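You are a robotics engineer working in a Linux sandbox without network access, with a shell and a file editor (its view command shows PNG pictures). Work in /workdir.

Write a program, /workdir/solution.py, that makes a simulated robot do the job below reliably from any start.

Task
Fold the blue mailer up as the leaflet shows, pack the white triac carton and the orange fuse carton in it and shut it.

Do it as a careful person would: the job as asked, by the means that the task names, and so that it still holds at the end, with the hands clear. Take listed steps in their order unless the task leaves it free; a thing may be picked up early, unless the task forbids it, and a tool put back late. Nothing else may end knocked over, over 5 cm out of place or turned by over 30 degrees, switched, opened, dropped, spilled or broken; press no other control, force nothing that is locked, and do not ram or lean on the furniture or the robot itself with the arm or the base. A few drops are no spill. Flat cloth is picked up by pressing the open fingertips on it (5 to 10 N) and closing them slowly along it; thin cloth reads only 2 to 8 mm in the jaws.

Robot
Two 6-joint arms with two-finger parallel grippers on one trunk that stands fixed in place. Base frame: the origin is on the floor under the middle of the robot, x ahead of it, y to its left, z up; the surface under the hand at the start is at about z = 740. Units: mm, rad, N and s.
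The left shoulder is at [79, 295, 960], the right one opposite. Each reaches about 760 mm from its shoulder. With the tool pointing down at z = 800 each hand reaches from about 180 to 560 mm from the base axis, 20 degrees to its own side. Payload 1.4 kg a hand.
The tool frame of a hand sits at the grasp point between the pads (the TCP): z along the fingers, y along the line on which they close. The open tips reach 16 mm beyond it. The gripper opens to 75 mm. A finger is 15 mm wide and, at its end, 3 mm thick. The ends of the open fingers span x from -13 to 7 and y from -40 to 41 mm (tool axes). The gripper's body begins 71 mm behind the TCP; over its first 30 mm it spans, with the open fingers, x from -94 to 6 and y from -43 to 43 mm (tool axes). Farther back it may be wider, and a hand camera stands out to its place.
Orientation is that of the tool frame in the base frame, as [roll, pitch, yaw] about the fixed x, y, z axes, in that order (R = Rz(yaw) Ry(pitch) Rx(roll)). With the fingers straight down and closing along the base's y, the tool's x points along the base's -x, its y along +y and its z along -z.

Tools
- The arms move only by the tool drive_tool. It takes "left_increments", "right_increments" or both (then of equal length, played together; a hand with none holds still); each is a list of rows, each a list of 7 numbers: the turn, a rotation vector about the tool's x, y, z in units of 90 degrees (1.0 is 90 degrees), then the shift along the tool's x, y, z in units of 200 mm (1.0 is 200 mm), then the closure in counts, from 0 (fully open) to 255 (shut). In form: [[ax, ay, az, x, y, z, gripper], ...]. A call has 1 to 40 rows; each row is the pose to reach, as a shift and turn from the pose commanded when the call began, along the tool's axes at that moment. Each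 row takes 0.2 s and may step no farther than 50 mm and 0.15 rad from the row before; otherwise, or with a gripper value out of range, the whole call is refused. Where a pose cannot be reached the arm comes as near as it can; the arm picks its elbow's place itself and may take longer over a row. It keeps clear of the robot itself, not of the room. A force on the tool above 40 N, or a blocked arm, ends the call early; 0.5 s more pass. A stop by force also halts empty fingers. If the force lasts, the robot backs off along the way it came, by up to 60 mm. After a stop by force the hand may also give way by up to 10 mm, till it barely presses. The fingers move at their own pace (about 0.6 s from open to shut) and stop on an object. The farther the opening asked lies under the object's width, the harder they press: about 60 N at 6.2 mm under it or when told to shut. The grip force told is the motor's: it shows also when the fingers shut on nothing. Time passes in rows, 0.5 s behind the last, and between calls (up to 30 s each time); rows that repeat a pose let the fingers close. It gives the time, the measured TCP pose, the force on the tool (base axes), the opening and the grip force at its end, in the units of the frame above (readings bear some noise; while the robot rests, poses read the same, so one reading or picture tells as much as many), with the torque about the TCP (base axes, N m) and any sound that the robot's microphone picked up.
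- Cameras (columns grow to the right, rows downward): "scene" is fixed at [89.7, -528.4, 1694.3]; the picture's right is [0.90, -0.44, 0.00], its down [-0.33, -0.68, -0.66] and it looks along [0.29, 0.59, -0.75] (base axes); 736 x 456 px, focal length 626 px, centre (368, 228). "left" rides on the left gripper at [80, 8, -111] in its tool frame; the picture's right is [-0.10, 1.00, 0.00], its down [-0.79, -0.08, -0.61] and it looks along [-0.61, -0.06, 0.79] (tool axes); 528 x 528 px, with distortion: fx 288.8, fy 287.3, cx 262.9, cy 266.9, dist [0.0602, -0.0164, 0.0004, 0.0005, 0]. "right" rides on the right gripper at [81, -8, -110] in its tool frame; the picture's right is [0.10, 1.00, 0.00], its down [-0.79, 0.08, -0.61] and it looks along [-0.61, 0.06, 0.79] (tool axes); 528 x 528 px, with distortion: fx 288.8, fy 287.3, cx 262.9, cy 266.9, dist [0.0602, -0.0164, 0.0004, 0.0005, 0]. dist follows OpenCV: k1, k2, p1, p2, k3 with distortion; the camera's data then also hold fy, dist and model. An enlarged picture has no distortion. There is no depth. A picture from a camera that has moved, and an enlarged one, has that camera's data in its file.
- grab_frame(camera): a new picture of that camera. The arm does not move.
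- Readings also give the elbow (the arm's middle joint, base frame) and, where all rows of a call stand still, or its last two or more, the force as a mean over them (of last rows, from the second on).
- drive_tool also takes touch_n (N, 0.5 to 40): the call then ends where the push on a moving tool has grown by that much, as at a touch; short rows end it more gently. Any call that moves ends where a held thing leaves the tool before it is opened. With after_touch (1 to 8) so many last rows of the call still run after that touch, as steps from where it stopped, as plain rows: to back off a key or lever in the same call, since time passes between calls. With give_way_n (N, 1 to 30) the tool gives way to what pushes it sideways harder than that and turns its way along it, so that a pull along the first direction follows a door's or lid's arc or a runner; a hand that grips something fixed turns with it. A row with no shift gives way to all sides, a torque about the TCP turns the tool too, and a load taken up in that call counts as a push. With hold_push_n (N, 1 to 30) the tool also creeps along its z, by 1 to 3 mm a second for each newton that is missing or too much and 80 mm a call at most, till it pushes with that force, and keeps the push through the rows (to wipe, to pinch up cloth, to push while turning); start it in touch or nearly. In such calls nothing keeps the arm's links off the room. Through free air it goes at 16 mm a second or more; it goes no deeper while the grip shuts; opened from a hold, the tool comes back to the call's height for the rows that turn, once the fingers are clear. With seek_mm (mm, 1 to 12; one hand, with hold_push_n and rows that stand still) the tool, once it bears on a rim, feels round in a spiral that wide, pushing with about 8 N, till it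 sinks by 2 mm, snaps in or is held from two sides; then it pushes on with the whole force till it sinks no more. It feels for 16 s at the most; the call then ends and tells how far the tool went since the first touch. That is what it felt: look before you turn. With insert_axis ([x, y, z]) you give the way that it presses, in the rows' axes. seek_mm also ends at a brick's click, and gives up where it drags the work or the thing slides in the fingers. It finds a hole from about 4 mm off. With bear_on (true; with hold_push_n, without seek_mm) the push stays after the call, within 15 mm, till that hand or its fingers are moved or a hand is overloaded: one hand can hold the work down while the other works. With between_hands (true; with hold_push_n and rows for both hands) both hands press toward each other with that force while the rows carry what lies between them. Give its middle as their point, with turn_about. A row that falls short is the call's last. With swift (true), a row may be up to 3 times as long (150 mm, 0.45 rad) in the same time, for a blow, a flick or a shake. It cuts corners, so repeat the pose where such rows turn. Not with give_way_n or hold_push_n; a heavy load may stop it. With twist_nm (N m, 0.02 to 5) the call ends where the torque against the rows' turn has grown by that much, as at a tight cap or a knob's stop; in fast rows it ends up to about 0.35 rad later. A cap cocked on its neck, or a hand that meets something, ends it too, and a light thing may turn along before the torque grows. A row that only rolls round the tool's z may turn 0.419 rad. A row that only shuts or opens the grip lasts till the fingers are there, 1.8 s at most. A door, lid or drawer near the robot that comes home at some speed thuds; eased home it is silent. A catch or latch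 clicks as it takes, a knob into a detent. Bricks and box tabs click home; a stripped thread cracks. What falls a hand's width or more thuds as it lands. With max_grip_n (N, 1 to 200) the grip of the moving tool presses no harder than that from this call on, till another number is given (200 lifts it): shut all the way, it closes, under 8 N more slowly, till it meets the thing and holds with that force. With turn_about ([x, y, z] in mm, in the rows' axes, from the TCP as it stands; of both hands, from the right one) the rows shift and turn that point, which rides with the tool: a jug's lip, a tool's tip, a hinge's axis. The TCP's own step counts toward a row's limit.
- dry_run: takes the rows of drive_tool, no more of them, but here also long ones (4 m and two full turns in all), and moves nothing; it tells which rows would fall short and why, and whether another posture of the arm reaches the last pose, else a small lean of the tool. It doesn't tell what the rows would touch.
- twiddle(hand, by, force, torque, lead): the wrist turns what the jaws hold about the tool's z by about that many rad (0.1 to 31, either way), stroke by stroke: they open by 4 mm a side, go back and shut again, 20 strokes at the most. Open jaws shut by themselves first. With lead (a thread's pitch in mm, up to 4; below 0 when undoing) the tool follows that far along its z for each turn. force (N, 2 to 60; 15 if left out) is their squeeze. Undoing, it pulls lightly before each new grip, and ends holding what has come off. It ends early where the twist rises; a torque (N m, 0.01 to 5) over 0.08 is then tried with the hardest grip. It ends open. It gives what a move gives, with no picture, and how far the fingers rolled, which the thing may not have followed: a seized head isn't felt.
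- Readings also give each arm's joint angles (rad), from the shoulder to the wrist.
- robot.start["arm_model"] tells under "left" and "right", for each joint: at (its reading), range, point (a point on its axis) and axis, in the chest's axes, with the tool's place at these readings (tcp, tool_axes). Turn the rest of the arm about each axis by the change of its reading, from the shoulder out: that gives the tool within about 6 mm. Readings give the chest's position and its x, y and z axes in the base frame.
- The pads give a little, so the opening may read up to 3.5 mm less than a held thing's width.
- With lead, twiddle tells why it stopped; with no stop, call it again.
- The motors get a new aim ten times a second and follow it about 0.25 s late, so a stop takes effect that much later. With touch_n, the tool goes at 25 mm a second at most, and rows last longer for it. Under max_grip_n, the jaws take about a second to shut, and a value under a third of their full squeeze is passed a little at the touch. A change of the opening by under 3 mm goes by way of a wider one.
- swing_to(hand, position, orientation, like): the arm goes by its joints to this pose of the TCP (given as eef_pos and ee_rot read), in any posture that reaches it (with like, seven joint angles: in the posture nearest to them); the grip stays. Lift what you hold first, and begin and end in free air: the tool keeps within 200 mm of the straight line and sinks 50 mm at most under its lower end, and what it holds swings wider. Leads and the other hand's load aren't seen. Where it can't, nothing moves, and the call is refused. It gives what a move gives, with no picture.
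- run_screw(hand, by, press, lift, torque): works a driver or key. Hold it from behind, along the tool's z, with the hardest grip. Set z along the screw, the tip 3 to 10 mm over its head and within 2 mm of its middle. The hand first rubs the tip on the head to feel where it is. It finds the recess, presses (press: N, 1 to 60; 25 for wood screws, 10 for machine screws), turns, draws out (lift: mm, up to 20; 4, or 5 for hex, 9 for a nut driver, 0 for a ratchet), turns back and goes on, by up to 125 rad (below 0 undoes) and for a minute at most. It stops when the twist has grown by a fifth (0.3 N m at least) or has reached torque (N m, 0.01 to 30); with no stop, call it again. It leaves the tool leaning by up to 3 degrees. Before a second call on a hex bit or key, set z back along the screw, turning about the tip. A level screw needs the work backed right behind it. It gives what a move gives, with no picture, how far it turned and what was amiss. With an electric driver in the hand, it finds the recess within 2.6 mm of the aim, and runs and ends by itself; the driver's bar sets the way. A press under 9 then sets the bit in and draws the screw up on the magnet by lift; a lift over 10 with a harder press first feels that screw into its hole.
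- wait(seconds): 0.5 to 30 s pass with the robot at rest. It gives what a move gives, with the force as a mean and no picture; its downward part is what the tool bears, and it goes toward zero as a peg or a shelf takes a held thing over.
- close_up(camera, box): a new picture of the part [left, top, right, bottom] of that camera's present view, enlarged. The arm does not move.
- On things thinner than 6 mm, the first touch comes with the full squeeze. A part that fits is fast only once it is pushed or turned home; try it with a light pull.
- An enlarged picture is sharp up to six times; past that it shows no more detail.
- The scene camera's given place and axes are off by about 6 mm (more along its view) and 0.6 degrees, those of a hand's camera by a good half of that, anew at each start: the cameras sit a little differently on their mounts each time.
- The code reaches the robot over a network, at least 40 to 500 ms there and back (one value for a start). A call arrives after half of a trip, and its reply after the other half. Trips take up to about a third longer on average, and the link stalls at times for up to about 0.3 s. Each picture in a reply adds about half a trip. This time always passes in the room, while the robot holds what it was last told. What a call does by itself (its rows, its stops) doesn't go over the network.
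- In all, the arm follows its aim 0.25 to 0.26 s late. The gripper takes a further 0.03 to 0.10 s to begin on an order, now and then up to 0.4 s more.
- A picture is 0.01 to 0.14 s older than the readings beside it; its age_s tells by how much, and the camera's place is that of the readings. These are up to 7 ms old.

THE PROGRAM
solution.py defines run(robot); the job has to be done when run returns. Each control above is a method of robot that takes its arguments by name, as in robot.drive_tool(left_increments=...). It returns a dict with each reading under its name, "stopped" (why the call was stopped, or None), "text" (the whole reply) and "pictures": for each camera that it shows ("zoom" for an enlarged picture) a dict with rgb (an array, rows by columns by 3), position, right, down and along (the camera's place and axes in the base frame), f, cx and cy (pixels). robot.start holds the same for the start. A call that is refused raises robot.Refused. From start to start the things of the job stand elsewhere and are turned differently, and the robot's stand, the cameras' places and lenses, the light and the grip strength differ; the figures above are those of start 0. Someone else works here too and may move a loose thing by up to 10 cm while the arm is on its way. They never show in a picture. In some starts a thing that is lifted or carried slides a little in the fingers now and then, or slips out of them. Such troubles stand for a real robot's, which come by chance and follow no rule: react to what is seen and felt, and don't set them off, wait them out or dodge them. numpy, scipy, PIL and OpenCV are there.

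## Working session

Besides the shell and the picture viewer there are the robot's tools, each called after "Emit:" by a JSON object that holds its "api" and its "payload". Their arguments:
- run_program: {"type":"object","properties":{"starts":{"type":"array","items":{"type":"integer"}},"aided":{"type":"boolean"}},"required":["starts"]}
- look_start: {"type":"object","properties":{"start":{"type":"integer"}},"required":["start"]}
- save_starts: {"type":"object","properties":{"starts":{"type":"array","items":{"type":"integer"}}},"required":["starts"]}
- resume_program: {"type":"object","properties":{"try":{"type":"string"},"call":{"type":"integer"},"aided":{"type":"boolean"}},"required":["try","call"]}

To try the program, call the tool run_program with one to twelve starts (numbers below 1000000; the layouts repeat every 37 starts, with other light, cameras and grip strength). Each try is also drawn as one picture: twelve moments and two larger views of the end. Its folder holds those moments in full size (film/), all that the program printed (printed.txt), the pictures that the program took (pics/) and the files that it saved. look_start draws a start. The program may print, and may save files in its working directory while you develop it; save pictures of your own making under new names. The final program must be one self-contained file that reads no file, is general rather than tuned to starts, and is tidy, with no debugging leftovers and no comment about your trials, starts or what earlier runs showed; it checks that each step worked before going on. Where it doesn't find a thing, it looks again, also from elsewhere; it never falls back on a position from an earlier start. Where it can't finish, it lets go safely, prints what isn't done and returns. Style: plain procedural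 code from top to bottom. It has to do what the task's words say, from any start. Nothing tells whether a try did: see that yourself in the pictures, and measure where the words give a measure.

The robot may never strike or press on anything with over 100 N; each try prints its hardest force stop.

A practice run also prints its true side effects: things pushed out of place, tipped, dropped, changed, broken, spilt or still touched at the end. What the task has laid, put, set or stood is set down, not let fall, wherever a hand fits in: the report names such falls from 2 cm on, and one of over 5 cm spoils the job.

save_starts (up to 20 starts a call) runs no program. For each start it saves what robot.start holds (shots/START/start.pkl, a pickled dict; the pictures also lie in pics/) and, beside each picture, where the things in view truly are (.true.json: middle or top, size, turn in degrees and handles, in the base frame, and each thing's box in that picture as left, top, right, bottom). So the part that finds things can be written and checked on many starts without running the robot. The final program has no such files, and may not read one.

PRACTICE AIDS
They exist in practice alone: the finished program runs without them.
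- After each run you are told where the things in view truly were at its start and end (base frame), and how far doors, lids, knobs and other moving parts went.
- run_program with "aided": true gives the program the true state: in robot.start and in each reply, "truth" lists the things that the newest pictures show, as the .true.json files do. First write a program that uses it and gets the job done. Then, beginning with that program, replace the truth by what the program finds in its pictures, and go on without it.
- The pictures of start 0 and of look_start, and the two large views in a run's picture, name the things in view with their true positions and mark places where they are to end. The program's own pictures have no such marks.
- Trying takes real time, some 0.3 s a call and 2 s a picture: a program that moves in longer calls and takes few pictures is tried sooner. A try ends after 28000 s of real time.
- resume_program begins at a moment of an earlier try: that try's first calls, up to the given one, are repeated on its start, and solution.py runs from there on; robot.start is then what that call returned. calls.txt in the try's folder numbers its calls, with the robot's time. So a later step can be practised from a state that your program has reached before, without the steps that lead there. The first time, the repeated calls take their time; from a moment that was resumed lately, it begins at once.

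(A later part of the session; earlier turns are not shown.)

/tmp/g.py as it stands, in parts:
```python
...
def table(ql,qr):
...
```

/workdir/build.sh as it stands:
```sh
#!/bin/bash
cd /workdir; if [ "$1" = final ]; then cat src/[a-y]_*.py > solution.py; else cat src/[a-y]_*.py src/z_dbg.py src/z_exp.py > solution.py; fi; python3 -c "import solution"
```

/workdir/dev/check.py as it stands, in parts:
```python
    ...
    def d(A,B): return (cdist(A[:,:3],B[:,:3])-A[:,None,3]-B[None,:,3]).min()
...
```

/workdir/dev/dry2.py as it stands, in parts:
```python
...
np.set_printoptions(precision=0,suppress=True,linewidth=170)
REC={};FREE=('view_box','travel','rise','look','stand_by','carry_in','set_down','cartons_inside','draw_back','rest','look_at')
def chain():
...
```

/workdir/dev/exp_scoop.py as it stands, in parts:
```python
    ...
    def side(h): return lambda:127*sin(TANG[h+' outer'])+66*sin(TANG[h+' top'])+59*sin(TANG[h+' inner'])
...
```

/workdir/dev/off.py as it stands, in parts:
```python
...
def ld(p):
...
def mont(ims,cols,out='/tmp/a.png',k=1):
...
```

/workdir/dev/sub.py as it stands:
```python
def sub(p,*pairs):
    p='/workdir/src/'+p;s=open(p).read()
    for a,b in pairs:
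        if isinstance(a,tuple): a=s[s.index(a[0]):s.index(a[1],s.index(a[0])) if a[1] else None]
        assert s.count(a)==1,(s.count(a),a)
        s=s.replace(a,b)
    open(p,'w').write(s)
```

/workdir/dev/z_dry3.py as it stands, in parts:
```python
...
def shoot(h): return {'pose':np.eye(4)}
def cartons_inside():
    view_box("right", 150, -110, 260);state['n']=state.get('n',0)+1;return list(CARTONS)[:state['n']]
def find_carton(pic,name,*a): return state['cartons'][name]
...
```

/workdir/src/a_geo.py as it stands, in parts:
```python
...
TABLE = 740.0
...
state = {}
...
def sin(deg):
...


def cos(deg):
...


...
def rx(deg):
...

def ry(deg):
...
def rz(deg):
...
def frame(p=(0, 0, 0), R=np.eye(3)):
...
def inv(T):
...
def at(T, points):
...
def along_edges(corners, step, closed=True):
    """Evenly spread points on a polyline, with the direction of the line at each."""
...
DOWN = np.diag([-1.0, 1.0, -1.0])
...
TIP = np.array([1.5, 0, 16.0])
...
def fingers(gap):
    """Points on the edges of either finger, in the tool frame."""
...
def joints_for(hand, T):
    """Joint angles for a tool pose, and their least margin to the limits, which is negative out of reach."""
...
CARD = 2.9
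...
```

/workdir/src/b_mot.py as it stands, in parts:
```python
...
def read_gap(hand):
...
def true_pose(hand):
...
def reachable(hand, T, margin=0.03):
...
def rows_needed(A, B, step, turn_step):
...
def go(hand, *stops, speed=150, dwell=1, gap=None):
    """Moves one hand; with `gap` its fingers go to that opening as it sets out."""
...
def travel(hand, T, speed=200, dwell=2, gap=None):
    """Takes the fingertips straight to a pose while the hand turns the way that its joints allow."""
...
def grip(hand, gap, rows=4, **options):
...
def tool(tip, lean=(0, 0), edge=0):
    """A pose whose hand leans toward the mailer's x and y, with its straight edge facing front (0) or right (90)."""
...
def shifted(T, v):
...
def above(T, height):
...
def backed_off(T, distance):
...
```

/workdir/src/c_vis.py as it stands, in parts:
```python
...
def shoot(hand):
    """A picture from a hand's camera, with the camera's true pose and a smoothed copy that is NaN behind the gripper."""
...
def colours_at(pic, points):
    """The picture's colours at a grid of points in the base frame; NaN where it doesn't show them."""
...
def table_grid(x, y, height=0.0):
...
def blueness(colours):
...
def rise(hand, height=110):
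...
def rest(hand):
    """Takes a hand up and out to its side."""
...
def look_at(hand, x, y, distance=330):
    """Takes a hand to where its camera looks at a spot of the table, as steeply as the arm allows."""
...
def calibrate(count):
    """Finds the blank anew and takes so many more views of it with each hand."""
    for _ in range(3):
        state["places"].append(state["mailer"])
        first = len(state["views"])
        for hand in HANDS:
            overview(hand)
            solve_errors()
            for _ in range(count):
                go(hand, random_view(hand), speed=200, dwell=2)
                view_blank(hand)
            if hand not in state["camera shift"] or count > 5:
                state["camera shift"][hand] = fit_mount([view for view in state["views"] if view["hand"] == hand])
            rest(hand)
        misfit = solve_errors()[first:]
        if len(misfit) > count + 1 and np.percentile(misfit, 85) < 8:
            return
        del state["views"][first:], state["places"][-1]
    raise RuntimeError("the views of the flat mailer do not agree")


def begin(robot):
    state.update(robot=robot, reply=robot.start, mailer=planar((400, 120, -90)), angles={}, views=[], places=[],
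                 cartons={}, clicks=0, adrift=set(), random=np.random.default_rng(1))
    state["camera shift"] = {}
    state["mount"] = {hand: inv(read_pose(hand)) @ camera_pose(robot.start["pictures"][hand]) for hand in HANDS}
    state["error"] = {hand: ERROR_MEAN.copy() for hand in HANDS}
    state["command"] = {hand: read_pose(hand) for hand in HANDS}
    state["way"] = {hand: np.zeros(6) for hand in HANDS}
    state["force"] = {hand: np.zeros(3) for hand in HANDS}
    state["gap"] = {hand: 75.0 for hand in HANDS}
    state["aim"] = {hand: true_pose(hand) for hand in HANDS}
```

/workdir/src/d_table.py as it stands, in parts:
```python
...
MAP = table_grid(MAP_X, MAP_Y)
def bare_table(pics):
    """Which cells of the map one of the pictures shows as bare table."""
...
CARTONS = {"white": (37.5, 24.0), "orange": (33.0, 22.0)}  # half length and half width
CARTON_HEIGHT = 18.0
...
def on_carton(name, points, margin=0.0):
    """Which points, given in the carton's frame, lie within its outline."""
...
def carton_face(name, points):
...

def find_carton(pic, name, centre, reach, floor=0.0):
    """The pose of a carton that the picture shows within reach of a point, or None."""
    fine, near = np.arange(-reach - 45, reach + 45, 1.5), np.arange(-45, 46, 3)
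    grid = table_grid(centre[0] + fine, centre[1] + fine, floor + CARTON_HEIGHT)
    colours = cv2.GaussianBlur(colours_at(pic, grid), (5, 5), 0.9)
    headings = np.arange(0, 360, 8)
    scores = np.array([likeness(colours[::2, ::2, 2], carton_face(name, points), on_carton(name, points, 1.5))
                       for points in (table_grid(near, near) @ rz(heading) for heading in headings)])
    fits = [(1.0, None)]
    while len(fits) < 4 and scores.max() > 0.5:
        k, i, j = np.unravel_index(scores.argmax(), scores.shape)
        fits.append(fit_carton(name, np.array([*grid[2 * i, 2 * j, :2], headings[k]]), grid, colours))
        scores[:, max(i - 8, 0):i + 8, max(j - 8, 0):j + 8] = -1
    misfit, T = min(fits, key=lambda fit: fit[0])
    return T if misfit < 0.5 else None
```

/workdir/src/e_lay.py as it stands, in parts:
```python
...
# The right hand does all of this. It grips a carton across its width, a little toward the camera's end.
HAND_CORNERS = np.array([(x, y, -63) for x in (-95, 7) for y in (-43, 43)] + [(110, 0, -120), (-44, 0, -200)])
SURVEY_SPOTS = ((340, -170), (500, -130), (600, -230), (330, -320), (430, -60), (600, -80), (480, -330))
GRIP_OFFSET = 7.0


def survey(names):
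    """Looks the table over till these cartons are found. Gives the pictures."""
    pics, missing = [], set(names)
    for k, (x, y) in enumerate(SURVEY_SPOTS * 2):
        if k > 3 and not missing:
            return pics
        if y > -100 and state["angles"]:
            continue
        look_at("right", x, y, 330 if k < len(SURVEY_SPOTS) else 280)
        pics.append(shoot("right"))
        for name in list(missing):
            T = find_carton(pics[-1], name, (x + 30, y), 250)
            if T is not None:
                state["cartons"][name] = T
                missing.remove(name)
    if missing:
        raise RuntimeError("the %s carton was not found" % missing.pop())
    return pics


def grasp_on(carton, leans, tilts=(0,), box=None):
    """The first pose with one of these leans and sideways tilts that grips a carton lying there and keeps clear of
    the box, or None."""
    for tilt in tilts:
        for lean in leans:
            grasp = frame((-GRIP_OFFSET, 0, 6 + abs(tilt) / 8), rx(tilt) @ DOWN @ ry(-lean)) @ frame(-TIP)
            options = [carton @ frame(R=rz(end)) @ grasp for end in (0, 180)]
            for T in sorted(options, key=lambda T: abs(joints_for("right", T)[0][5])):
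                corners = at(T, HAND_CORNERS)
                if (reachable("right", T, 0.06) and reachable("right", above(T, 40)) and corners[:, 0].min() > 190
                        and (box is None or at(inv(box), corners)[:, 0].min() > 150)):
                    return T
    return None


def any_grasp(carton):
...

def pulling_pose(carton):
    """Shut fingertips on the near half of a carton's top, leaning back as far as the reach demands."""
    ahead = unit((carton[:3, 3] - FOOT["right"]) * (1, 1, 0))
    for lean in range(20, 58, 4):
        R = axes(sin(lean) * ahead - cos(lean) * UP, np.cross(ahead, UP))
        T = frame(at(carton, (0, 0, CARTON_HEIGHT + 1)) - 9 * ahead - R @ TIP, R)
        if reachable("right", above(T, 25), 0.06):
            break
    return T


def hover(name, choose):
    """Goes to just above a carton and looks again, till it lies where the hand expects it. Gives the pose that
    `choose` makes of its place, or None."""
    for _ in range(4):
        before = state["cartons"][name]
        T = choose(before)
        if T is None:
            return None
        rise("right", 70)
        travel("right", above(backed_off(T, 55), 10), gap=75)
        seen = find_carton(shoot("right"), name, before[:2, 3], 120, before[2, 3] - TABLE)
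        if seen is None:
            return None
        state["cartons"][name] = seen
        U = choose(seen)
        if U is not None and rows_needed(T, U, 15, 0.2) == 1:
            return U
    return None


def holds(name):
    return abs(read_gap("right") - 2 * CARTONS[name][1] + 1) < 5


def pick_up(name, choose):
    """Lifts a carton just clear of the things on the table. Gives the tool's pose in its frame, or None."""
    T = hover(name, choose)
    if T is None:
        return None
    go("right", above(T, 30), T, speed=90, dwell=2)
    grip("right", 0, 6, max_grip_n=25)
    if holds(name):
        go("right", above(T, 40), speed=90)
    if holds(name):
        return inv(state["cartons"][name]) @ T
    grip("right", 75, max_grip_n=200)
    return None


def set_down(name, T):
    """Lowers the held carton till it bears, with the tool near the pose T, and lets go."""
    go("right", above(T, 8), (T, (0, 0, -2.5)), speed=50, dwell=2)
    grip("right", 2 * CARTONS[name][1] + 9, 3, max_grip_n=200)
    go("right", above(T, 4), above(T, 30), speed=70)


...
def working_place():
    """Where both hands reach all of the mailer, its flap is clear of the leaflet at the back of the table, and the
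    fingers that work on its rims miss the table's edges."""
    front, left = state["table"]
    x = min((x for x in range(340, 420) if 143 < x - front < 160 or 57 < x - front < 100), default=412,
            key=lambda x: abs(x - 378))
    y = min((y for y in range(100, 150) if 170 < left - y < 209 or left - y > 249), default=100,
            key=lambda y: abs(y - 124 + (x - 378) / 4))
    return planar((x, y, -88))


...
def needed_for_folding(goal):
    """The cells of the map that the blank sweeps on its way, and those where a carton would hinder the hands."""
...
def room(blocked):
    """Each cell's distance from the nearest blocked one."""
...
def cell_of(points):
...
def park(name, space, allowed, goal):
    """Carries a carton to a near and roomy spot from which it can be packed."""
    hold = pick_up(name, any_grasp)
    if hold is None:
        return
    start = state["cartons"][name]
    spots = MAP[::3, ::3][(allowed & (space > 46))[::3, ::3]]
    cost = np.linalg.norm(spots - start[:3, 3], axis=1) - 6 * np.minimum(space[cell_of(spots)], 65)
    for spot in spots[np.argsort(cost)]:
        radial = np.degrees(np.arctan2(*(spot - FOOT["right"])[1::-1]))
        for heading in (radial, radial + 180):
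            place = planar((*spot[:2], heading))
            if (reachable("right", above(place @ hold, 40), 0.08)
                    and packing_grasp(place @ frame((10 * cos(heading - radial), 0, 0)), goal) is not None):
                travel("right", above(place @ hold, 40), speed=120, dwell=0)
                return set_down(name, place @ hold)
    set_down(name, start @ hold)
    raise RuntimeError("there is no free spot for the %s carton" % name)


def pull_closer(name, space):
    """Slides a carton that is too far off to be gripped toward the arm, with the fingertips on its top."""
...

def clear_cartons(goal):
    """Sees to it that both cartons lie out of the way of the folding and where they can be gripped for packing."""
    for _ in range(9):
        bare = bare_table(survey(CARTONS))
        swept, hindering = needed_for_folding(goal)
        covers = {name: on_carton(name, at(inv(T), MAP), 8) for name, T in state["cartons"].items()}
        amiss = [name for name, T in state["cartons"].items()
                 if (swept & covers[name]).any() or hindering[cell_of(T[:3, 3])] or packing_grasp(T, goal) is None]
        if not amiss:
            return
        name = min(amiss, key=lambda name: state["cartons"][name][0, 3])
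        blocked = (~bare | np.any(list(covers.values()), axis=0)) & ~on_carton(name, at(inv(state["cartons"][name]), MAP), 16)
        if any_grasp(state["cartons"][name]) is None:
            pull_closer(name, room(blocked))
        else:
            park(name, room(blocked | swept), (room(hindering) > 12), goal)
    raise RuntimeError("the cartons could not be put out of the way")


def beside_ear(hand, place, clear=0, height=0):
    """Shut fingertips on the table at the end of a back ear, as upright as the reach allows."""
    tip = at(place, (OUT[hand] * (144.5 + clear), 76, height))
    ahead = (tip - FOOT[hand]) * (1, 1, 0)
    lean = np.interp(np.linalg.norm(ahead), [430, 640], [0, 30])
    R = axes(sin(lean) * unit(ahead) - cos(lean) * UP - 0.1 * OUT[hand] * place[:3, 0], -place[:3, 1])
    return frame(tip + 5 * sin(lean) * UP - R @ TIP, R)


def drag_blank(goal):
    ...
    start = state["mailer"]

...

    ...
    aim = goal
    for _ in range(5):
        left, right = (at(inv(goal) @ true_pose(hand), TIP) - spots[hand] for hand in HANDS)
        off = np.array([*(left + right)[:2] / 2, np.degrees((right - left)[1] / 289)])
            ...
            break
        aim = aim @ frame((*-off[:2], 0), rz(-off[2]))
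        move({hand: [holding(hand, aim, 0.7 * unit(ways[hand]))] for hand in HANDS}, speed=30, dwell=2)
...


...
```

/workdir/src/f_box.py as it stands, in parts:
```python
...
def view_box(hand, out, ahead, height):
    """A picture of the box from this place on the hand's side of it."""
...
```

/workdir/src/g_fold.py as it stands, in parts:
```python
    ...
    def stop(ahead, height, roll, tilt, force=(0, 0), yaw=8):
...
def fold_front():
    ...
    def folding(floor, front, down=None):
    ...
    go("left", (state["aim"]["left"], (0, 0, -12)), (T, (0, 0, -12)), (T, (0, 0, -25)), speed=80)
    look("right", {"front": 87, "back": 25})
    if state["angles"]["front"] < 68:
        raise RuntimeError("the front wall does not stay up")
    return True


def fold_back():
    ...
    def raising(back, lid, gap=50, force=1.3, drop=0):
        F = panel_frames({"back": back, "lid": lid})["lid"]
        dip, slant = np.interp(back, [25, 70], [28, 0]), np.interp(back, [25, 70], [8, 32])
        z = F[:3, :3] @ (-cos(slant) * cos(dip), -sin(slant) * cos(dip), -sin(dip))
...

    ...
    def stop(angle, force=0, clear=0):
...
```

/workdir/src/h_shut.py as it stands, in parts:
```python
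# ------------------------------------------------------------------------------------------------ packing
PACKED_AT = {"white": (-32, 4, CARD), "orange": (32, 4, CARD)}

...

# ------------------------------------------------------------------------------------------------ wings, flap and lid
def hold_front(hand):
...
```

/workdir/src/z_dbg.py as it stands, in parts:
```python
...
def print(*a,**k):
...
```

```bash
cd /workdir; cat dev/check.py; cut -c1-170 runs/059_start0/log.txt | grep -v "look_at\|calibrate\|rest:" | head -60
```

```text
import os;os.environ['OMP_NUM_THREADS']=os.environ['OPENBLAS_NUM_THREADS']='1'
# offline reach / clearance checker (development only)
exec(open('/workdir/dev/geo.py').read())
from scipy.spatial.distance import cdist
np.set_printoptions(precision=0,suppress=True,linewidth=170)
TIP=np.array([1.5,0,16.])
def seg(a,b,r=0,step=7):
    a,b=np.array(a,float),np.array(b,float);n=max(2,int(np.linalg.norm(b-a)/step)+1)
    return [(*(a+(b-a)*t),r) for t in np.linspace(0,1,n)]
def poly(P,r=0): return [p for a,b in zip(P,P[1:]) for p in seg(a,b,r)]
_G={}
def gripper(gap):
    if gap in _G: return _G[gap]
    f=[]
    for s in (-1,1):
        g=gap/2
        for line in ([(7,0,16),(7,0,-63)],[(7,1.8,16),(7,7,-13),(7,23.3,-52),(7,23.3,-63)],
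                     [(-4,0,16),(-43,2,-25),(-72,2,-45),(-94,2,-51),(-94,2,-63)],[(-4,1.8,16),(-12,7,-13),(-30,23,-52),(-94,12,-58)],[(-43,6,-25),(-30,23,-52)]):
            f+=poly([(x,s*(g+y),z) for x,y,z in line])
    b=[]
    for z in (-63,-87): b+=poly([(6,-43,z),(6,43,z),(-95,43,z),(-95,-43,z),(6,-43,z)])
    b+=seg((-44,0,-100),(-44,0,-166),29,15)
    c=seg((-16,0,-120),(70,0,-120),9,12)+[(86,0,-120,24)]
    _G[gap]=(np.array(f),np.array(b),np.array(c));return _G[gap]
def body(hand,T,gap):
    q,m=joints_for(hand,T);fr=arm_frames(hand,q)
    parts={}
    for n,p in zip(('finger','rails','cam'),gripper(gap)): parts[n]=np.c_[at(T,p[:,:3]),p[:,3]]
    parts['wrist']=np.array(seg(at(fr[3],(235,0,250)),at(fr[3],(310,0,250)),31,15)+seg(at(fr[3],(300,0,250)),at(fr[3],(265,0,324)),30,15)+seg(at(fr[2],(265,0,324)),at(fr[2],(20,0,324)),33,25))
    G=at(T,(-44,0,-70));S=[at(fr[1],(20,0,0)),at(fr[2],(20,0,264)),at(fr[3],(265,0,324)),at(fr[4],(265,0,250)),G]
    global CAPS;CAPS=np.array([p for a,b in zip(S,S[1:]) for p in seg(a,b,76,20)]+seg(G,T[:3,3],48,15))
    return parts,q,m
def poly_dist(P,outline):
    O=np.array(outline,float);A,B=O,np.roll(O,-1,0);d=B-A
    t=np.clip(((P[:,None,:2]-A)*d).sum(-1)/np.maximum((d*d).sum(-1),1e-9),0,1)
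    e=np.linalg.norm(P[:,None,:2]-A-t[...,None]*d,axis=-1).min(1)
    y=P[:,None,1];cross=((A[:,1]>y)!=(B[:,1]>y))&(P[:,None,0]<A[:,0]+(y-A[:,1])*d[:,0]/np.where(d[:,1]==0,1e-9,d[:,1]))
    e[cross.sum(1)%2==1]=0
    return np.hypot(e,np.maximum(np.abs(P[:,2]-CARD/2)-CARD/2,0))
def short(n): return n.replace('left ','L').replace('right ','R').replace(' ','')
_F={}
BOX={n:(np.min(p[3],0),np.max(p[3],0)) for n,p in PANELS.items()}
def frames_for(angles):
    key=tuple(sorted(angles.items()))
    if key not in _F:
        W=about((0,56.5,1.45),(1,0,0),-angles.get('tilt',0));_F[key]={k:inv(W@v) for k,v in panel_frames(angles).items()}
    return _F[key]
_C={}
def against_panels(pn,Q,r,tipish,fr,touch,out):
    for n,Fi in fr.items():
        if n not in touch and abs(Fi[2,2]-1)<1e-6 and abs(Fi[2,3])<1e-6: continue
        L=at(Fi,Q);lo,hi=BOX[n]
        rough=np.sqrt((np.maximum(np.maximum(lo-L[:,:2],L[:,:2]-hi),0)**2).sum(1)+np.maximum(np.abs(L[:,2]-CARD/2)-CARD/2,0)**2)-r
        if n in touch and pn=='finger': rough=np.where(tipish,99,rough)
        m=rough<min(45,rough.min()+15)
        if not m.any(): continue
        out[pn+'-'+short(n)]=(poly_dist(L[m],PANELS[n][3])-r[m]).min()+(6 if n in touch and pn=='finger' else 0)
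def clear(M,hand,Tm,gap,angles,touch=(),near=22):
    T=M@Tm;parts,q,m=body(hand,T,gap);out={'joint':m*100};caps=CAPS
    fr=frames_for(angles);Mi=inv(M);key=(np.round(Tm,3).tobytes(),gap,id(fr),tuple(touch));known=key in _C
    if len(_C)>5000: _C.clear();known=False
    own=_C.setdefault(key,{})
    for pn,P in parts.items():
        Q=at(Mi,P[:,:3]);r=P[:,3]
        tipish=(gripper(gap)[0][:,2]>16-near) if pn=='finger' else np.zeros(len(P),bool)
        if pn=='wrist': against_panels(pn,Q,r,tipish,fr,touch,out)
        elif not known: against_panels(pn,Q,r,tipish,fr,touch,own)
        out[pn+'-table']=np.where(tipish,99,Q[:,2]-r-3).min()
        dx=P[:,0]-165;dz=P[:,2]-858
        out[pn+'-guard']=(np.where((dx>0)&(dz>0),np.hypot(dx,dz),np.maximum(dx,dz))-r*0.7).min()
    parts['caps']=caps;out.update(own)
    return out,parts,q
def apart(pa,pb):
    def d(A,B): return (cdist(A[:,:3],B[:,:3])-A[:,None,3]-B[None,:,3]).min()
    A=np.vstack([v for k,v in pa.items() if k!='caps'])[::2];B=np.vstack([v for k,v in pb.items() if k!='caps'])[::2]
    return min(d(A,B)-10,d(pa['caps'],pb['caps']))
def tool(hand,tip,out,front,spin,point=TIP):
    s=-SIDE[hand]
    z=-unit((s*np.tan(np.radians(out)),-np.tan(np.radians(front)),1))
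    e=np.array([s*np.sin(np.radians(spin)),-np.cos(np.radians(spin)),0]);x=unit(e-z*(e@z))
    R=np.array([x,np.cross(z,x),z]).T
    return frame(np.asarray(tip,float)-R@point,R)
PLACES=[frame((cx,cy,740),rz(yaw)) for cx,cy,yaw in ((370,70,-90),(392,70,-90),(370,135,-90),(392,135,-90))]
def worst(hands,angles,places=PLACES):
    """hands: list of (hand,Tm,gap,touch)"""
    W={}
    for M in places:
        ps=[]
        for hand,Tm,gap,touch in hands:
            o,p,q=clear(M,hand,Tm,gap,angles,touch);ps.append(p)
            for k,v in o.items(): W[hand[0]+':'+k]=min(W.get(hand[0]+':'+k,999),v)
        if len(ps)==2: W['arms']=min(W.get('arms',999),apart(*ps))
    return sorted(W.items(),key=lambda kv:kv[1])
def report(tag,hands,angles,n=3):
    print('%-14s'%tag,'  '.join('%s %.0f'%kv for kv in worst(hands,angles)[:n]))
def on(panel,x,y,angles,off=0):
    return at(panel_frames(angles)[panel],(x,y,-off))
def search(make,angles,x0,spread=(12,12,25),n=120,cap=18,pull=0.03,seed=0):
    rng=np.random.default_rng(seed);x0=np.array(x0,float)
    def f(x):
        v=np.array([k[1] for k in worst(make(x),angles)]);return -np.log(np.exp(-np.minimum(v,cap+15)/3).sum()+np.exp(-cap/3))*3-pull*np.linalg.norm(x-x0)
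    x,b=x0,f(x0)
    for i in range(n):
        y=x+rng.normal(0,1,len(x))*spread*(1-i/n*0.85);v=f(y)
        if v>b: x,b=y,v
    return np.round(x)
       white[344, -134, 749, 2, 0]
hover:943 #38 r [270  19  69] off [-2 -2  0] F [0 0 0] g75.1/0 
pick_up:963 #40 r [268  34   4] off [ 0 -1 -2] F [0 0 1] g75.1/0 
pick_up:964 #41 r [268  34   3] off [ 0 -1 -3] F [0 0 2] g47.5/23 
pick_up:966 #42 r [268  34  45] off [ 1  0 -1] F [0 0 0] g47.5/23 white[345, -134, 791, 2, 0]
park:1029 #43 r [254 245  44] off [ 2 -3 -2] F [0 0 2] g47.5/23 white[549, -181, 786, 13, 3]
set_down:975 #44 r [254 246   7] off [ 3 -2  1] F [ 0  0 -3] g47.5/23 white[550, -181, 750, 14, 1]
set_down:976 #45 r [254 245   5] off [ 3 -3 -1] F [ 0  0 -2] g56.5/0 
set_down:977 #46 r [253 247  33] off [ 1 -1 -3] F [0 0 1] g56.5/0 
hover:943 #56 r [201 134  71] off [ 1 -1  1] F [0 0 0] g74.5/0 
pick_up:963 #58 r [207 154  22] off [ 2  1 16] F [-1  1 -7] g74.5/0 orange[413, -138, 749, -53, 0]
pick_up:964 #59 r [211 152   5] off [ 5  0 -1] F [0 0 1] g0.0/0 
pick_up:969 #60 r [234 140   9] off [ 28 -12   3] F [-4  2 -4] g74.3/0 orange[384, -161, 749, -79, 0]
hover:943 #70 r [298  95  68] off [ 1 -2 -1] F [0 0 1] g74.7/0 
pick_up:963 #72 r [285  88   6] off [ 0 -3  0] F [0 0 0] g74.7/0 
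pick_up:964 #73 r [285  88   4] off [ 0 -2 -2] F [0 0 1] g43.6/23 orange[380, -161, 749, -79, 0]
pick_up:966 #74 r [284  90  45] off [-1  0 -1] F [0 0 0] g43.6/24 orange[383, -160, 790, -79, 0]
park:1029 #75 r [428  93  45] off [ 0 -2 -1] F [0 0 1] g43.6/23 orange[351, -307, 790, 178, 1]
set_down:975 #76 r [431  87   4] off [ 3 -8 -2] F [ 0  1 -2] g43.6/23 orange[344, -308, 750, 178, 1]
set_down:976 #77 r [430  86   4] off [ 2 -8 -2] F [ 0  1 -2] g53.5/0 
set_down:977 #78 r [429  95  37] off [1 1 1] F [ 0  0 -1] g53.5/0 
hover:943 #88 r [432  74  66] off [-3  3 -3] F [ 0 -1  2] g74.5/0 
pick_up:963 #90 r [429  83   6] off [-2  0  0] F [0 0 0] g74.5/0 
pick_up:964 #91 r [430  81   3] off [-1 -2 -3] F [0 0 2] g43.6/24 orange[344, -304, 749, 179, 0]
pick_up:966 #92 r [430  83  45] off [-2  0 -1] F [0 0 0] g43.6/23 orange[346, -304, 791, 179, 0]
park:1029 #93 r [429  85  46] off [-1 -1  0] F [ 0  0 -1] g43.6/23 orange[349, -305, 792, 179, 0]
set_down:975 #94 r [430  81   3] off [ 0 -5 -3] F [0 0 1] g43.6/23 orange[344, -305, 749, 179, 0]
set_down:976 #95 r [431  81   3] off [ 0 -5 -3] F [0 0 1] g52.6/0 
set_down:977 #96 r [431  85  35] off [ 0 -1 -1] F [0 0 1] g52.6/0 
hover:943 #106 r [432  70  68] off [-1  0 -1] F [0 0 0] g74.5/0 
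pick_up:963 #108 r [426  83   6] off [-2  1  0] F [ 0  0 -1] g74.5/0 
pick_up:964 #109 r [427  81   4] off [-1  0 -2] F [0 0 1] g43.6/23 orange[344, -302, 749, 179, 0]
pick_up:966 #110 r [427  82  46] off [-1  0  0] F [ 0  0 -1] g43.6/23 orange[345, -302, 791, 179, 0]
park:1029 #111 r [432  86  46] off [1 0 0] F [ 0  0 -1] g43.6/23 orange[347, -308, 792, 178, 0]
set_down:975 #112 r [434  82   4] off [ 3 -4 -2] F [ 0  0 -1] g43.6/23 orange[342, -310, 749, 177, 0]
set_down:976 #113 r [434  82   4] off [ 3 -4 -2] F [ 0  0 -1] g52.6/0 
set_down:977 #114 r [433  87  37] off [2 1 1] F [ 0  0 -1] g52.6/0 
hover:943 #124 r [436  79  70] off [ 1 -1  0] F [0 0 0] g74.5/0 
pick_up:963 #126 r [435  81   6] off [ 1 -2  0] F [0 0 1] g74.5/0 
pick_up:964 #127 r [435  80   5] off [ 1 -3 -1] F [0 0 2] g43.6/23 
pick_up:966 #128 r [435  80  46] off [ 1 -3  0] F [0 0 1] g43.6/23 orange[343, -310, 790, 177, 0]
park:1029 #129 r [431  85  45] off [ 1 -1 -1] F [0 0 1] g43.6/22 orange[349, -308, 789, 178, 0]
set_down:975 #130 r [432  81   5] off [ 1 -5 -1] F [ 0  0 -2] g43.6/23 orange[344, -307, 749, 178, 0]
set_down:976 #131 r [432  81   5] off [ 2 -5 -1] F [ 0  0 -2] g52.6/0 
set_down:977 #132 r [431  85  37] off [ 0 -1  1] F [ 0  0 -1] g52.6/0 
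hover:943 #142 r [435  70  71] off [ 1 -1  2] F [ 0  1 -2] g74.5/0 
pick_up:963 #144 r [431  81   7] off [ 0 -2  1] F [0 0 0] g74.5/0 
pick_up:964 #145 r [432  79   6] off [ 1 -4  0] F [0 0 1] g43.6/21 
pick_up:966 #146 r [430  81  45] off [ 0 -1 -1] F [0 0 1] g43.6/22 orange[347, -306, 789, 178, 0]
park:1029 #147 r [430  85  46] off [ 0 -1  0] F [0 0 0] g43.6/22 orange[351, -307, 790, 178, 0]
set_down:975 #148 r [432  81   5] off [ 2 -5 -1] F [0 0 0] g43.6/21 orange[346, -307, 749, 178, 0]
set_down:976 #149 r [432  81   6] off [ 1 -5  0] F [ 0  0 -1] g53.5/0 orange[346, -304, 749, 177, 0]
set_down:977 #150 r [432  84  38] off [ 1 -1  2] F [ 0  0 -2] g53.5/0 
hover:943 #160 r [430  73  67] off [-1  1 -2] F [0 0 2] g74.5/0 
pick_up:963 #162 r [427  81   6] off [ 0 -2  0] F [0 0 0] g74.5/0 
pick_up:964 #163 r [429  81   4] off [ 2 -2 -2] F [0 0 2] g43.6/23 
pick_up:966 #164 r [428  82  47] off [ 1 -1  1] F [ 0  0 -2] g43.6/23 orange[347, -304, 793, 178, 0]
park:1029 #165 r [432  85  47] off [ 1 -1  1] F [ 0  1 -2] g43.6/23 orange[349, -308, 793, 178, 0]
set_down:975 #166 r [435  78   4] off [ 4 -7 -2] F [ 0  0 -1] g43.6/23 orange[342, -309, 749, 178, 1]
set_down:976 #167 r [435  79   4] off [ 4 -7 -2] F [ 0  0 -1] g53.5/0 
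```

```bash
cd /workdir; cat > /tmp/t.py <<'E'
exec(open('/workdir/dev/off.py').read())
ims=[]
for s,c in ((4,331),(5,347),(4,319),(4,39)):
    p=ld('059_start%d/shot%03d.pkl'%(s,c));M=state['mailer']
    if c in (331,347): T=M@frame((-27.4,6.5 if s==4 else 1.2,CARD),rz(90))
    else:
        t=p['tang']['white triac carton'] if 'white triac carton' in p['tang'] else [v for k,v in p['tang'].items() if 'white' in k][0]
        T=find_carton(p,'white',t[:2],60)
        if T is None: print('none',s,c);continue
    g=table_grid(np.arange(-45,45,.5),np.arange(-32,32,.5),18-TABLE)
    col=colours_at(p,at(T,g));ims.append(col);ims.append(np.repeat(col[...,2:],3,2));ims.append(np.repeat(200+300*(carton_face('white',g)[...,None]-0.35),3,2))
mont(ims,6,k=2)
E
python3 /tmp/t.py
```

```text
none 4 39
```

View /tmp/a.png

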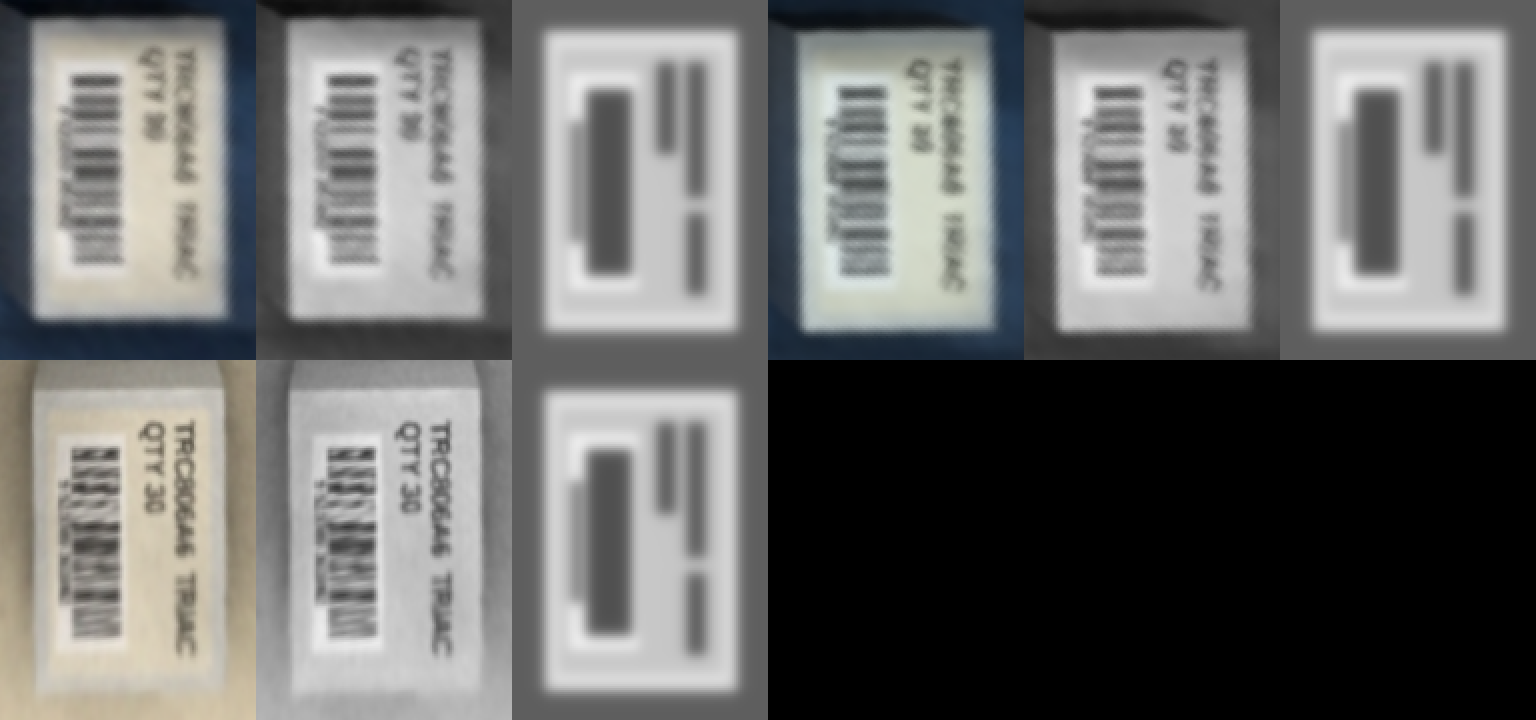

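```bash
cd /workdir; cat > /tmp/e.py <<'E'
exec(open('dev/sub.py').read())
sub('e_lay.py',
(('HAND_CORNERS = ','def pulling_pose'),'''HAND_CORNERS = np.array([(x, y, -63) for x in (-95, 7) for y in (-43, 43)] + [(110, 0, -120), (-44, 0, -200)])
OPEN_HAND = np.vstack([*fingers(75), along_edges(HAND_CORNERS[[0, 1, 3, 2, 4, 5]], 10)[0]])
SURVEY_SPOTS = ((340, -170), (500, -130), (600, -230), (330, -320), (430, -60), (600, -80), (480, -330))
GRIP_OFFSET = 7.0


def survey(names):
    """Looks the table over till these cartons are found. Gives the pictures."""
    pics, missing = [], set(names)
    for k, (x, y) in enumerate(SURVEY_SPOTS * 2):
        if k > 3 and not missing:
            return pics
        if y > -100 and state["angles"]:
            continue
        look_at("right", x, y, 330 if k < len(SURVEY_SPOTS) else 280)
        pics.append(shoot("right"))
        for name in list(missing):
            T = find_carton(pics[-1], name, (x + 30, y), 250)
            if T is not None:
                state["cartons"][name] = T
                missing.remove(name)
    if missing:
        raise RuntimeError("the %s carton was not found" % missing.pop())
    return pics


def clear_of_box(T, box):
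    """Whether the open hand keeps clear of a box that stands there, and of its upright lid."""
    x, y, z = at(inv(box) @ T, OPEN_HAND).T
    return not np.any((abs(x) < 103) & (abs(y) < 66) & (z < 70) | (abs(x) < 150) & (abs(y - 65) < 35) & (z > 50))


def grasp_on(carton, leans, tilts, box):
    """The first pose with one of these leans and sideways tilts that grips a carton lying there and keeps clear of
    the box, or None."""
    for tilt in tilts:
        for lean in leans:
            grasp = frame((-GRIP_OFFSET, 0, 6 + abs(tilt) / 8), rx(tilt) @ DOWN @ ry(-lean)) @ frame(-TIP)
            options = [carton @ frame(R=rz(end)) @ grasp for end in (0, 180)]
            for T in sorted(options, key=lambda T: abs(joints_for("right", T)[0][5])):
                if (reachable("right", T, 0.06) and reachable("right", above(T, 40))
                        and at(T, HAND_CORNERS)[:, 0].min() > 190
                        and (box is None or all(clear_of_box(above(T, height), box) for height in (0, 45)))):
                    return T
    return None


def any_grasp(carton):
    return grasp_on(carton, (15, 25, 5, -10, 35, -25), (0, 5, -5, 9, -9), state["mailer"] if state["angles"] else None)


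def packing_grasp(carton, box):
    return grasp_on(carton, (24, 30, 18), (0,), box)


'''),
(('def hover','def set_down'),'''def hover(name, choose):
    """Goes to just above a carton and looks again, till it lies where the hand expects it. Gives the pose that
    `choose` makes of its place, or None."""
    for _ in range(4):
        before = state["cartons"][name]
        T = choose(before)
        if T is None:
            return None
        rise("right", 80)
        travel("right", above(backed_off(T, 55), 10), gap=75)
        seen = find_carton(shoot("right"), name, before[:2, 3], 120)
        if seen is None:
            return None
        state["cartons"][name] = seen
        U = choose(seen)
        if U is not None and rows_needed(T, U, 15, 0.2) == 1:
            return U
    return None


def holds(name):
    return abs(read_gap("right") - 2 * CARTONS[name][1] + 1) < 5 and state["reply"]["right_finger_force"] > 8


def carry(name, *stops):
    """Takes the held carton from stop to stop. Tells whether it is still held at the end."""
    for T in stops:
        if holds(name):
            travel("right", T, speed=120, dwell=0)
    return holds(name)


def take(name, T):
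    """Lowers the open hand to the pose T and, unless a finger lands on something, grips the carton there."""
    go("right", above(T, 30), above(T, 8), speed=90, dwell=2)
    if at(true_pose("right"), TIP)[2] < at(T, TIP)[2] + 14:
        go("right", T, speed=90, dwell=2)
        grip("right", 0, 6, max_grip_n=25)
    return holds(name)


def pick_up(name, choose):
    """Lifts a carton just clear of the things on the table. Gives the tool's pose in its frame, or None."""
    T = hover(name, choose)
    if T is None:
        return None
    take(name, T)
    go("right", above(T, 40), speed=90)
    if holds(name):
        return inv(state["cartons"][name]) @ T
    grip("right", 75, max_grip_n=200)
    return None


'''),
('''    go("right", above(T, 8), (T, (0, 0, -2.5)), speed=50, dwell=2)
    grip("right", 2 * CARTONS[name][1] + 9, 3, max_grip_n=200)
    go("right", above(T, 4), above(T, 30), speed=70)
''','''    if holds(name):
        go("right", above(T, 8), (T, (0, 0, -2.5)), speed=50, dwell=2)
    grip("right", 2 * CARTONS[name][1] + 9, 3, max_grip_n=200)
    T = state["aim"]["right"]
    go("right", above(T, 4), above(T, 30), speed=70)
'''),
('57 < x - front < 100','50 < x - front < 100'),
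(('            if (reachable("right", above(place @ hold, 40), 0.08)','    set_down(name, start @ hold)'),
'''            if reachable("right", above(place @ hold, 40), 0.08) and all(
                    packing_grasp(place @ frame(off), goal) is not None for off in 12 * np.r_[np.eye(3)[:2], -np.eye(3)[:2]]):
                carry(name, above(place @ hold, 40))
                return set_down(name, place @ hold)
'''),
(('def clear_cartons','def beside_ear'),'''def clear_cartons(names, goal):
    """Sees to it that these cartons lie where they can be gripped for packing, and out of the way of the folding."""
    swept, hindering = needed_for_folding(goal)
    for _ in range(10):
        bare, cartons = bare_table(survey(names)), {name: state["cartons"][name] for name in names}
        covers = {name: on_carton(name, at(inv(T), MAP), 8) for name, T in cartons.items()}
        amiss = [name for name, T in cartons.items() if packing_grasp(T, goal) is None
                 or not state["angles"] and ((swept & covers[name]).any() or hindering[cell_of(T[:3, 3])])]
        if not amiss:
            return
        name = min(amiss, key=lambda name: cartons[name][0, 3])
        blocked = (~bare | np.any(list(covers.values()), axis=0)) & ~on_carton(name, at(inv(cartons[name]), MAP), 16)
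        if any_grasp(cartons[name]) is None:
            pull_closer(name, room(blocked))
        else:
            park(name, room(blocked | swept), room(hindering) > 12, goal)
    raise RuntimeError("the cartons could not be put where they can be gripped")


'''),
('    for _ in range(5):\n        left, right','    for _ in range(3):\n        left, right'),
('aim = aim @ frame((*-off[:2], 0), rz(-off[2]))','aim = aim @ frame((*-0.7 * off[:2], 0), rz(-0.7 * off[2]))'),
('clear_cartons(goal)\n    rest','clear_cartons(CARTONS, goal)\n    rest'),
)
sub('d_table.py',('def find_carton(pic, name, centre, reach, floor=0.0):','def find_carton(pic, name, centre, reach):'),('floor + CARTON_HEIGHT','CARTON_HEIGHT'))
sub('g_fold.py',
('''    look("right", {"front": 87, "back": 25})
    if state["angles"]["front"] < 68:
        raise RuntimeError("the front wall does not stay up")
''','''    look("right", {"front": 87, "back": 25, "left front ear": -8, "right front ear": -4})
    if state["angles"]["front"] < 55:
        raise RuntimeError("the front wall does not stay up")
    state["angles"].update(front=86, back=24)
'''),
('np.interp(back, [25, 70], [8, 32])','np.interp(back, [25, 70], [-5, 32])'),
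)
sub('h_shut.py',(('PACKED_AT =','# ------------------------------------------------------------------------------------------------ wings'),
'''def packing_pose(x, y=4, heading=0):
    """The pose of the hand that holds a carton at this place on the box's floor."""
    return tool((x + GRIP_OFFSET * sin(heading), y - GRIP_OFFSET * cos(heading), CARD + 7), (0, -30), heading)


def put_inside(name, x):
    T = packing_pose(x)
    set_down(name, T)
    T = state["aim"]["right"]
    go("right", shifted(T, (0, -15, 55)), tool((30, -35, 120), (0, -30)))
    grip("right", 75)


def carry_in(name, x):
    """Picks a carton up, lifts it over the side wall and sets it down in the box."""
    if pick_up(name, lambda carton: packing_grasp(carton, state["mailer"])) is None:
        return
    way = ((190, -12, 40), (140, -12, 70), (44, -12, 70), (32, -4, 36), (x, 0, 28 if x > 0 or state["inside"] else 14))
    if carry(name, *(shifted(packing_pose(0), shift) for shift in way)):
        return put_inside(name, x)
    rise("right")
    grip("right", 75, max_grip_n=200)


def move_aside(name):
    """Takes a carton from the middle of the box's floor to its side."""
    x, y, heading = state["inside"][name]
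    T = packing_pose(x, y, heading)
    travel("right", shifted(T, (0, -15, 85)), gap=2 * CARTONS[name][1] + 18)
    if take(name, T):
        carry(name, above(T, 10))
    put_inside(name, np.copysign(32, x))


def look_inside():
    """Finds the cartons that lie flat on the box's floor: their x, y and heading in the mailer's frame."""
    grid = table_grid(np.arange(-80, 69), np.arange(-37, 51), CARD + CARTON_HEIGHT - TABLE)
    tint = blueness(colours_at(view_box("right", 150, -110, 260), at(state["mailer"], grid)))
    state["inside"] = {}
    for name, limit in (("orange", -0.25), ("white", 0.1)):
        for contour in cv2.findContours(np.uint8(tint < limit), cv2.RETR_EXTERNAL, cv2.CHAIN_APPROX_SIMPLE)[0]:
            outline = cv2.convexHull(contour)
            if cv2.contourArea(outline) > 2.6 * np.prod(CARTONS[name]):
                (row, column), _, angle = cv2.minAreaRect(outline[..., ::-1].copy())
                state["inside"][name] = (*(grid[0, 0, :2] + (row, column)), (angle + 45) % 90 - 45)
                cv2.fillConvexPoly(tint, outline, 1)
    look("right")


def pack():
    rest("left")
    for _ in range(9):
        outside = [name for name in CARTONS if name not in state["inside"]]
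        if not outside:
            return
        packed, (x, _, _) = next(iter(state["inside"].items()), (None, (32, 0, 0)))
        if abs(x) < 20:
            move_aside(packed)
        else:
            clear_cartons(outside[:1], state["mailer"])
            carry_in(outside[0], -np.copysign(32, x))
        look_inside()
    raise RuntimeError("the cartons could not be put in the box")


'''))
sub('c_vis.py',('cartons={}, clicks=0','cartons={}, inside={}, clicks=0'))
E
python3 /tmp/e.py; ./build.sh
cat > /tmp/t.py <<'E'
exec(open('/workdir/dev/off.py').read())
def look(h): pass
for s,c in ((4,331),(5,347),(7,391),(8,302),(17,415),(14,355)):
    p=ld('059_start%d/shot%d.pkl'%(s,c));view_box=lambda *a:p
    look_inside();print(s,state['inside'],[ (k,v[3]-p['tang']['blue mailer'][3]) for k,v in p['tang'].items() if 'white' in k])
E
python3 /tmp/t.py
```

```text
4 {'white': (np.float64(-23.0), np.float64(2.5), 0.0)} [('white triac carton', np.float64(90.0))]
5 {'white': (np.float64(-24.639739990234375), np.float64(0.76654052734375), 1.1017061471939087)} [('white triac carton', np.float64(91.0))]
7 {'white': (np.float64(-24.0), np.float64(2.0), 0.0)} [('white triac carton', np.float64(90.0))]
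8 {'white': (np.float64(-22.5), np.float64(1.0), 0.0)} [('white triac carton', np.float64(-90.0))]
17 {'white': (np.float64(-25.5), np.float64(2.5), 0.0)} [('white triac carton', np.float64(90.0))]
14 {} [('white triac carton', np.float64(-72.0))]
```

```bash
cd /workdir; cat > /tmp/t.py <<'E'
exec(open('/workdir/dev/off.py').read())
for s,c in ((4,331),(5,347),(7,391),(8,302),(17,415)):
    p=ld('059_start%d/shot%d.pkl'%(s,c))
    grid = table_grid(np.arange(-60, 20,4), np.array([-20,0,36]), CARD + CARTON_HEIGHT - TABLE)
    c=colours_at(p, at(state["mailer"], grid));print(s);print(blueness(c).T[[0,2]]);print(c[...,0].T[[0,2]].round(), np.nanpercentile(p['image'][...,0],90))
E
python3 /tmp/t.py
```

```text
4
[[ 0.3   0.31  0.1  -0.03 -0.06 -0.06 -0.07 -0.06 -0.05 -0.01 -0.01 -0.01 -0.02 -0.03  0.    0.09  0.09  0.24  0.29  0.29]
 [ 0.26  0.25  0.07 -0.02 -0.04 -0.04 -0.04 -0.04 -0.04 -0.04 -0.04 -0.04 -0.04 -0.02  0.01  0.14  0.28  0.29  0.29  0.27]]
[[ 27.  27.  66. 165. 144. 127. 129. 149. 183. 142. 134. 137. 182. 176. 140.  51.  44.  31.  35.  37.]
 [ 32.  35.  86. 154. 160. 161. 166. 168. 170. 169. 167. 168. 167. 165. 119.  43.  26.  35.  40.  42.]] 181.23682
5
[[ 0.32  0.33  0.17  0.01 -0.02 -0.02 -0.02 -0.02 -0.02  0.02  0.03  0.03  0.02  0.    0.03  0.12  0.12  0.24  0.31  0.32]
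 [ 0.29  0.28  0.12  0.03  0.02  0.02  0.02  0.02  0.02  0.02  0.02  0.02  0.02  0.02  0.05  0.26  0.31  0.32  0.31  0.31]]
[[ 32.  33.  64. 209. 212. 165. 200. 225. 227. 137. 109.  97. 220. 223. 193.  60.  53.  39.  42.  49.]
 [ 42.  46.  94. 176. 184. 188. 193. 193. 192. 196. 203. 198. 197. 202. 147.  35.  32.  40.  47.  52.]] 213.0076
7
[[ 0.3   0.27  0.02 -0.04 -0.06 -0.05 -0.06 -0.06 -0.03 -0.01 -0.01 -0.01 -0.01 -0.02  0.02  0.11  0.11  0.27  0.29  0.3 ]
 [ 0.25  0.23  0.04 -0.02 -0.03 -0.03 -0.03 -0.03 -0.03 -0.03 -0.03 -0.03 -0.03 -0.01  0.04  0.2   0.29  0.29  0.29  0.28]]
[[ 30.  34. 140. 205. 156. 191. 155. 206. 218. 125. 122. 131. 227. 205. 119.  54.  47.  37.  43.  46.]
 [ 40.  43. 124. 176. 185. 185. 191. 192. 193. 195. 188. 191. 191. 184. 109.  38.  27.  37.  43.  48.]] 200.76437
8
[[ 0.29  0.3   0.1  -0.04 -0.04 -0.03 -0.03 -0.03 -0.05 -0.08 -0.08 -0.07 -0.09 -0.06 -0.02  0.03  0.03  0.17  0.27  0.27]
 [ 0.23  0.24  0.12 -0.01 -0.03 -0.03 -0.03 -0.03 -0.03 -0.02 -0.02 -0.02 -0.02 -0.02 -0.01  0.17  0.25  0.27  0.27  0.25]]
[[ 25.  23.  56. 169. 195. 147. 144. 140. 189. 184. 182. 163. 106. 179. 155.  63.  54.  39.  35.  40.]
 [ 37.  37.  58. 150. 156. 160. 164. 165. 158. 154. 153. 154. 157. 157. 143.  34.  28.  36.  41.  44.]] 183.7103
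17
[[ 0.27  0.16 -0.02 -0.06 -0.07 -0.07 -0.07 -0.07 -0.03 -0.02 -0.02 -0.02 -0.03 -0.03  0.03  0.07  0.11  0.25  0.27  0.28]
 [ 0.24  0.14 -0.01 -0.04 -0.04 -0.05 -0.05 -0.05 -0.04 -0.04 -0.05 -0.05 -0.04 -0.02  0.05  0.19  0.27  0.26  0.26  0.26]]
[[ 34.  48. 171. 196. 132. 189. 168. 211. 194. 138. 139. 168. 224. 199.  91.  60.  53.  43.  52.  51.]
 [ 42.  62. 152. 180. 189. 190. 195. 200. 198. 198. 202. 200. 194. 182.  81.  36.  36.  46.  49.  53.]] 206.6691
```

```bash
cd /workdir; cat > /tmp/e.py <<'E'
exec(open('dev/sub.py').read())
sub('h_shut.py',(('def look_inside','def pack()'),'''def look_inside():
    """Finds the cartons that lie flat on the box's floor: their x, y and heading in the mailer's frame."""
    grid = table_grid(np.arange(-80, 69), np.arange(-37, 51), CARD + CARTON_HEIGHT - TABLE).swapaxes(0, 1)
    pic = view_box("right", 150, -110, 260)
    colours, free = colours_at(pic, at(state["mailer"], grid)), np.ones(grid.shape[:2], np.uint8)
    bright = colours[..., 0] > 0.45 * np.nanpercentile(pic["image"][..., 0], 90)
    state["inside"] = {}
    for name, mask in (("orange", blueness(colours) < -0.25), ("white", bright)):
        for contour in cv2.findContours(free * mask, cv2.RETR_EXTERNAL, cv2.CHAIN_APPROX_SIMPLE)[0]:
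            outline = cv2.convexHull(contour)
            if cv2.contourArea(outline) > 2.6 * np.prod(CARTONS[name]):
                centre, _, angle = cv2.minAreaRect(outline)
                state["inside"][name] = (*(grid[0, 0, :2] + centre), (angle + 45) % 90 - 45)
                free = cv2.erode(cv2.fillConvexPoly(free, outline, 0), np.ones((7, 7), np.uint8))
    look("right")


'''),
('np.copysign(32, x))\n\n\ndef look','np.copysign(35, x))\n\n\ndef look'),('-np.copysign(32, x))','-np.copysign(35, x))'),('if abs(x) < 20:','if abs(x) < 22:'),
('(32, -4, 36)','(35, -4, 36)'))
E
python3 /tmp/e.py; ./build.sh
cat > /tmp/t.py <<'E'
exec(open('/workdir/dev/off.py').read())
def look(h): pass
for s,c in ((4,331),(5,347),(7,391),(8,302),(17,415),(14,355)):
    p=ld('059_start%d/shot%d.pkl'%(s,c));view_box=lambda *a:p
    look_inside();print(s,state['inside'],[ (k,v[3]-p['tang']['blue mailer'][3]) for k,v in p['tang'].items() if 'white' in k])
E
python3 /tmp/t.py
python3 - <<'E'
s=open('/workdir/dev/dry2.py').read()
s=s.replace('''def cartons_inside():
    view_box("right", 150, -110, 260);state['n']=state.get('n',0)+1;return list(CARTONS)[:state['n']]''','''def look_inside():
    view_box("right", 150, -110, 260);state['n']=state.get('n',0)+1;state['inside']=[0,{'white':(5,4,8)},{'white':(-32,4,0)},{'white':(-32,4,0),'orange':(32,4,0)}][state['n']];look('right')
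def clear_cartons(n,g): [look_at('right',*s) for s in SURVEY_SPOTS[:4]]''').replace("'cartons_inside',","'look_inside','carry','put_inside','move_aside','take',")
open('/workdir/dev/dry2.py','w').write(s)
s=open('/workdir/dev/z_dry3.py').read()
s=s.replace('''def cartons_inside():
    view_box("right", 150, -110, 260);state['n']=state.get('n',0)+1;return list(CARTONS)[:state['n']]''','''def look_inside():
    view_box("right", 150, -110, 260);state['n']=state.get('n',0)+1;state['inside']=[0,{'white':(5,4,8)},{'white':(-32,4,0)},{'white':(-32,4,0),'orange':(32,4,0)}][state['n']];look('right')
def clear_cartons(n,g): [look_at('right',*s) for s in SURVEY_SPOTS[:4]]''')
open('/workdir/dev/z_dry3.py','w').write(s)
E
time python3 dev/dry2.py "[(359,128,-88),(401,118,-88)]"
```

```text
4 {'white': (np.float64(-27.5), np.float64(4.0), 0.0)} [('white triac carton', np.float64(90.0))]
5 {'white': (np.float64(-27.5), np.float64(1.5), 0.0)} [('white triac carton', np.float64(91.0))]
7 {'white': (np.float64(-28.5), np.float64(3.0), 0.0)} [('white triac carton', np.float64(90.0))]
8 {'white': (np.float64(-26.5), np.float64(1.0), 0.0)} [('white triac carton', np.float64(-90.0))]
17 {'white': (np.float64(-29.5), np.float64(3.5), 0.0)} [('white triac carton', np.float64(90.0))]
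14 {} [('white triac carton', np.float64(-72.0))]
(359, 128, -88)
<genexpr> fold_front scoop r:1373 0 | rails-guard -7 finger-guard 6
fold_box fold_walls fold_side l:1588 9 | arms 7
fold_wing leave_front draw_back l:1344 12 | joint 7
close_box shut_lid pinch_and_turn l:1772 14 | lean -6
whole close_box shut_lid l:1853 14 | lean -8
(401, 118, -88)
persist <genexpr> fold_front r:1426 0 | lean -4
persist <genexpr> fold_front r:1430 0 | lean -4
fold_box fold_walls fold_side l:1588 9 | arms 7
real	0m4.892s
user	0m4.851s
sys	0m0.040s
```

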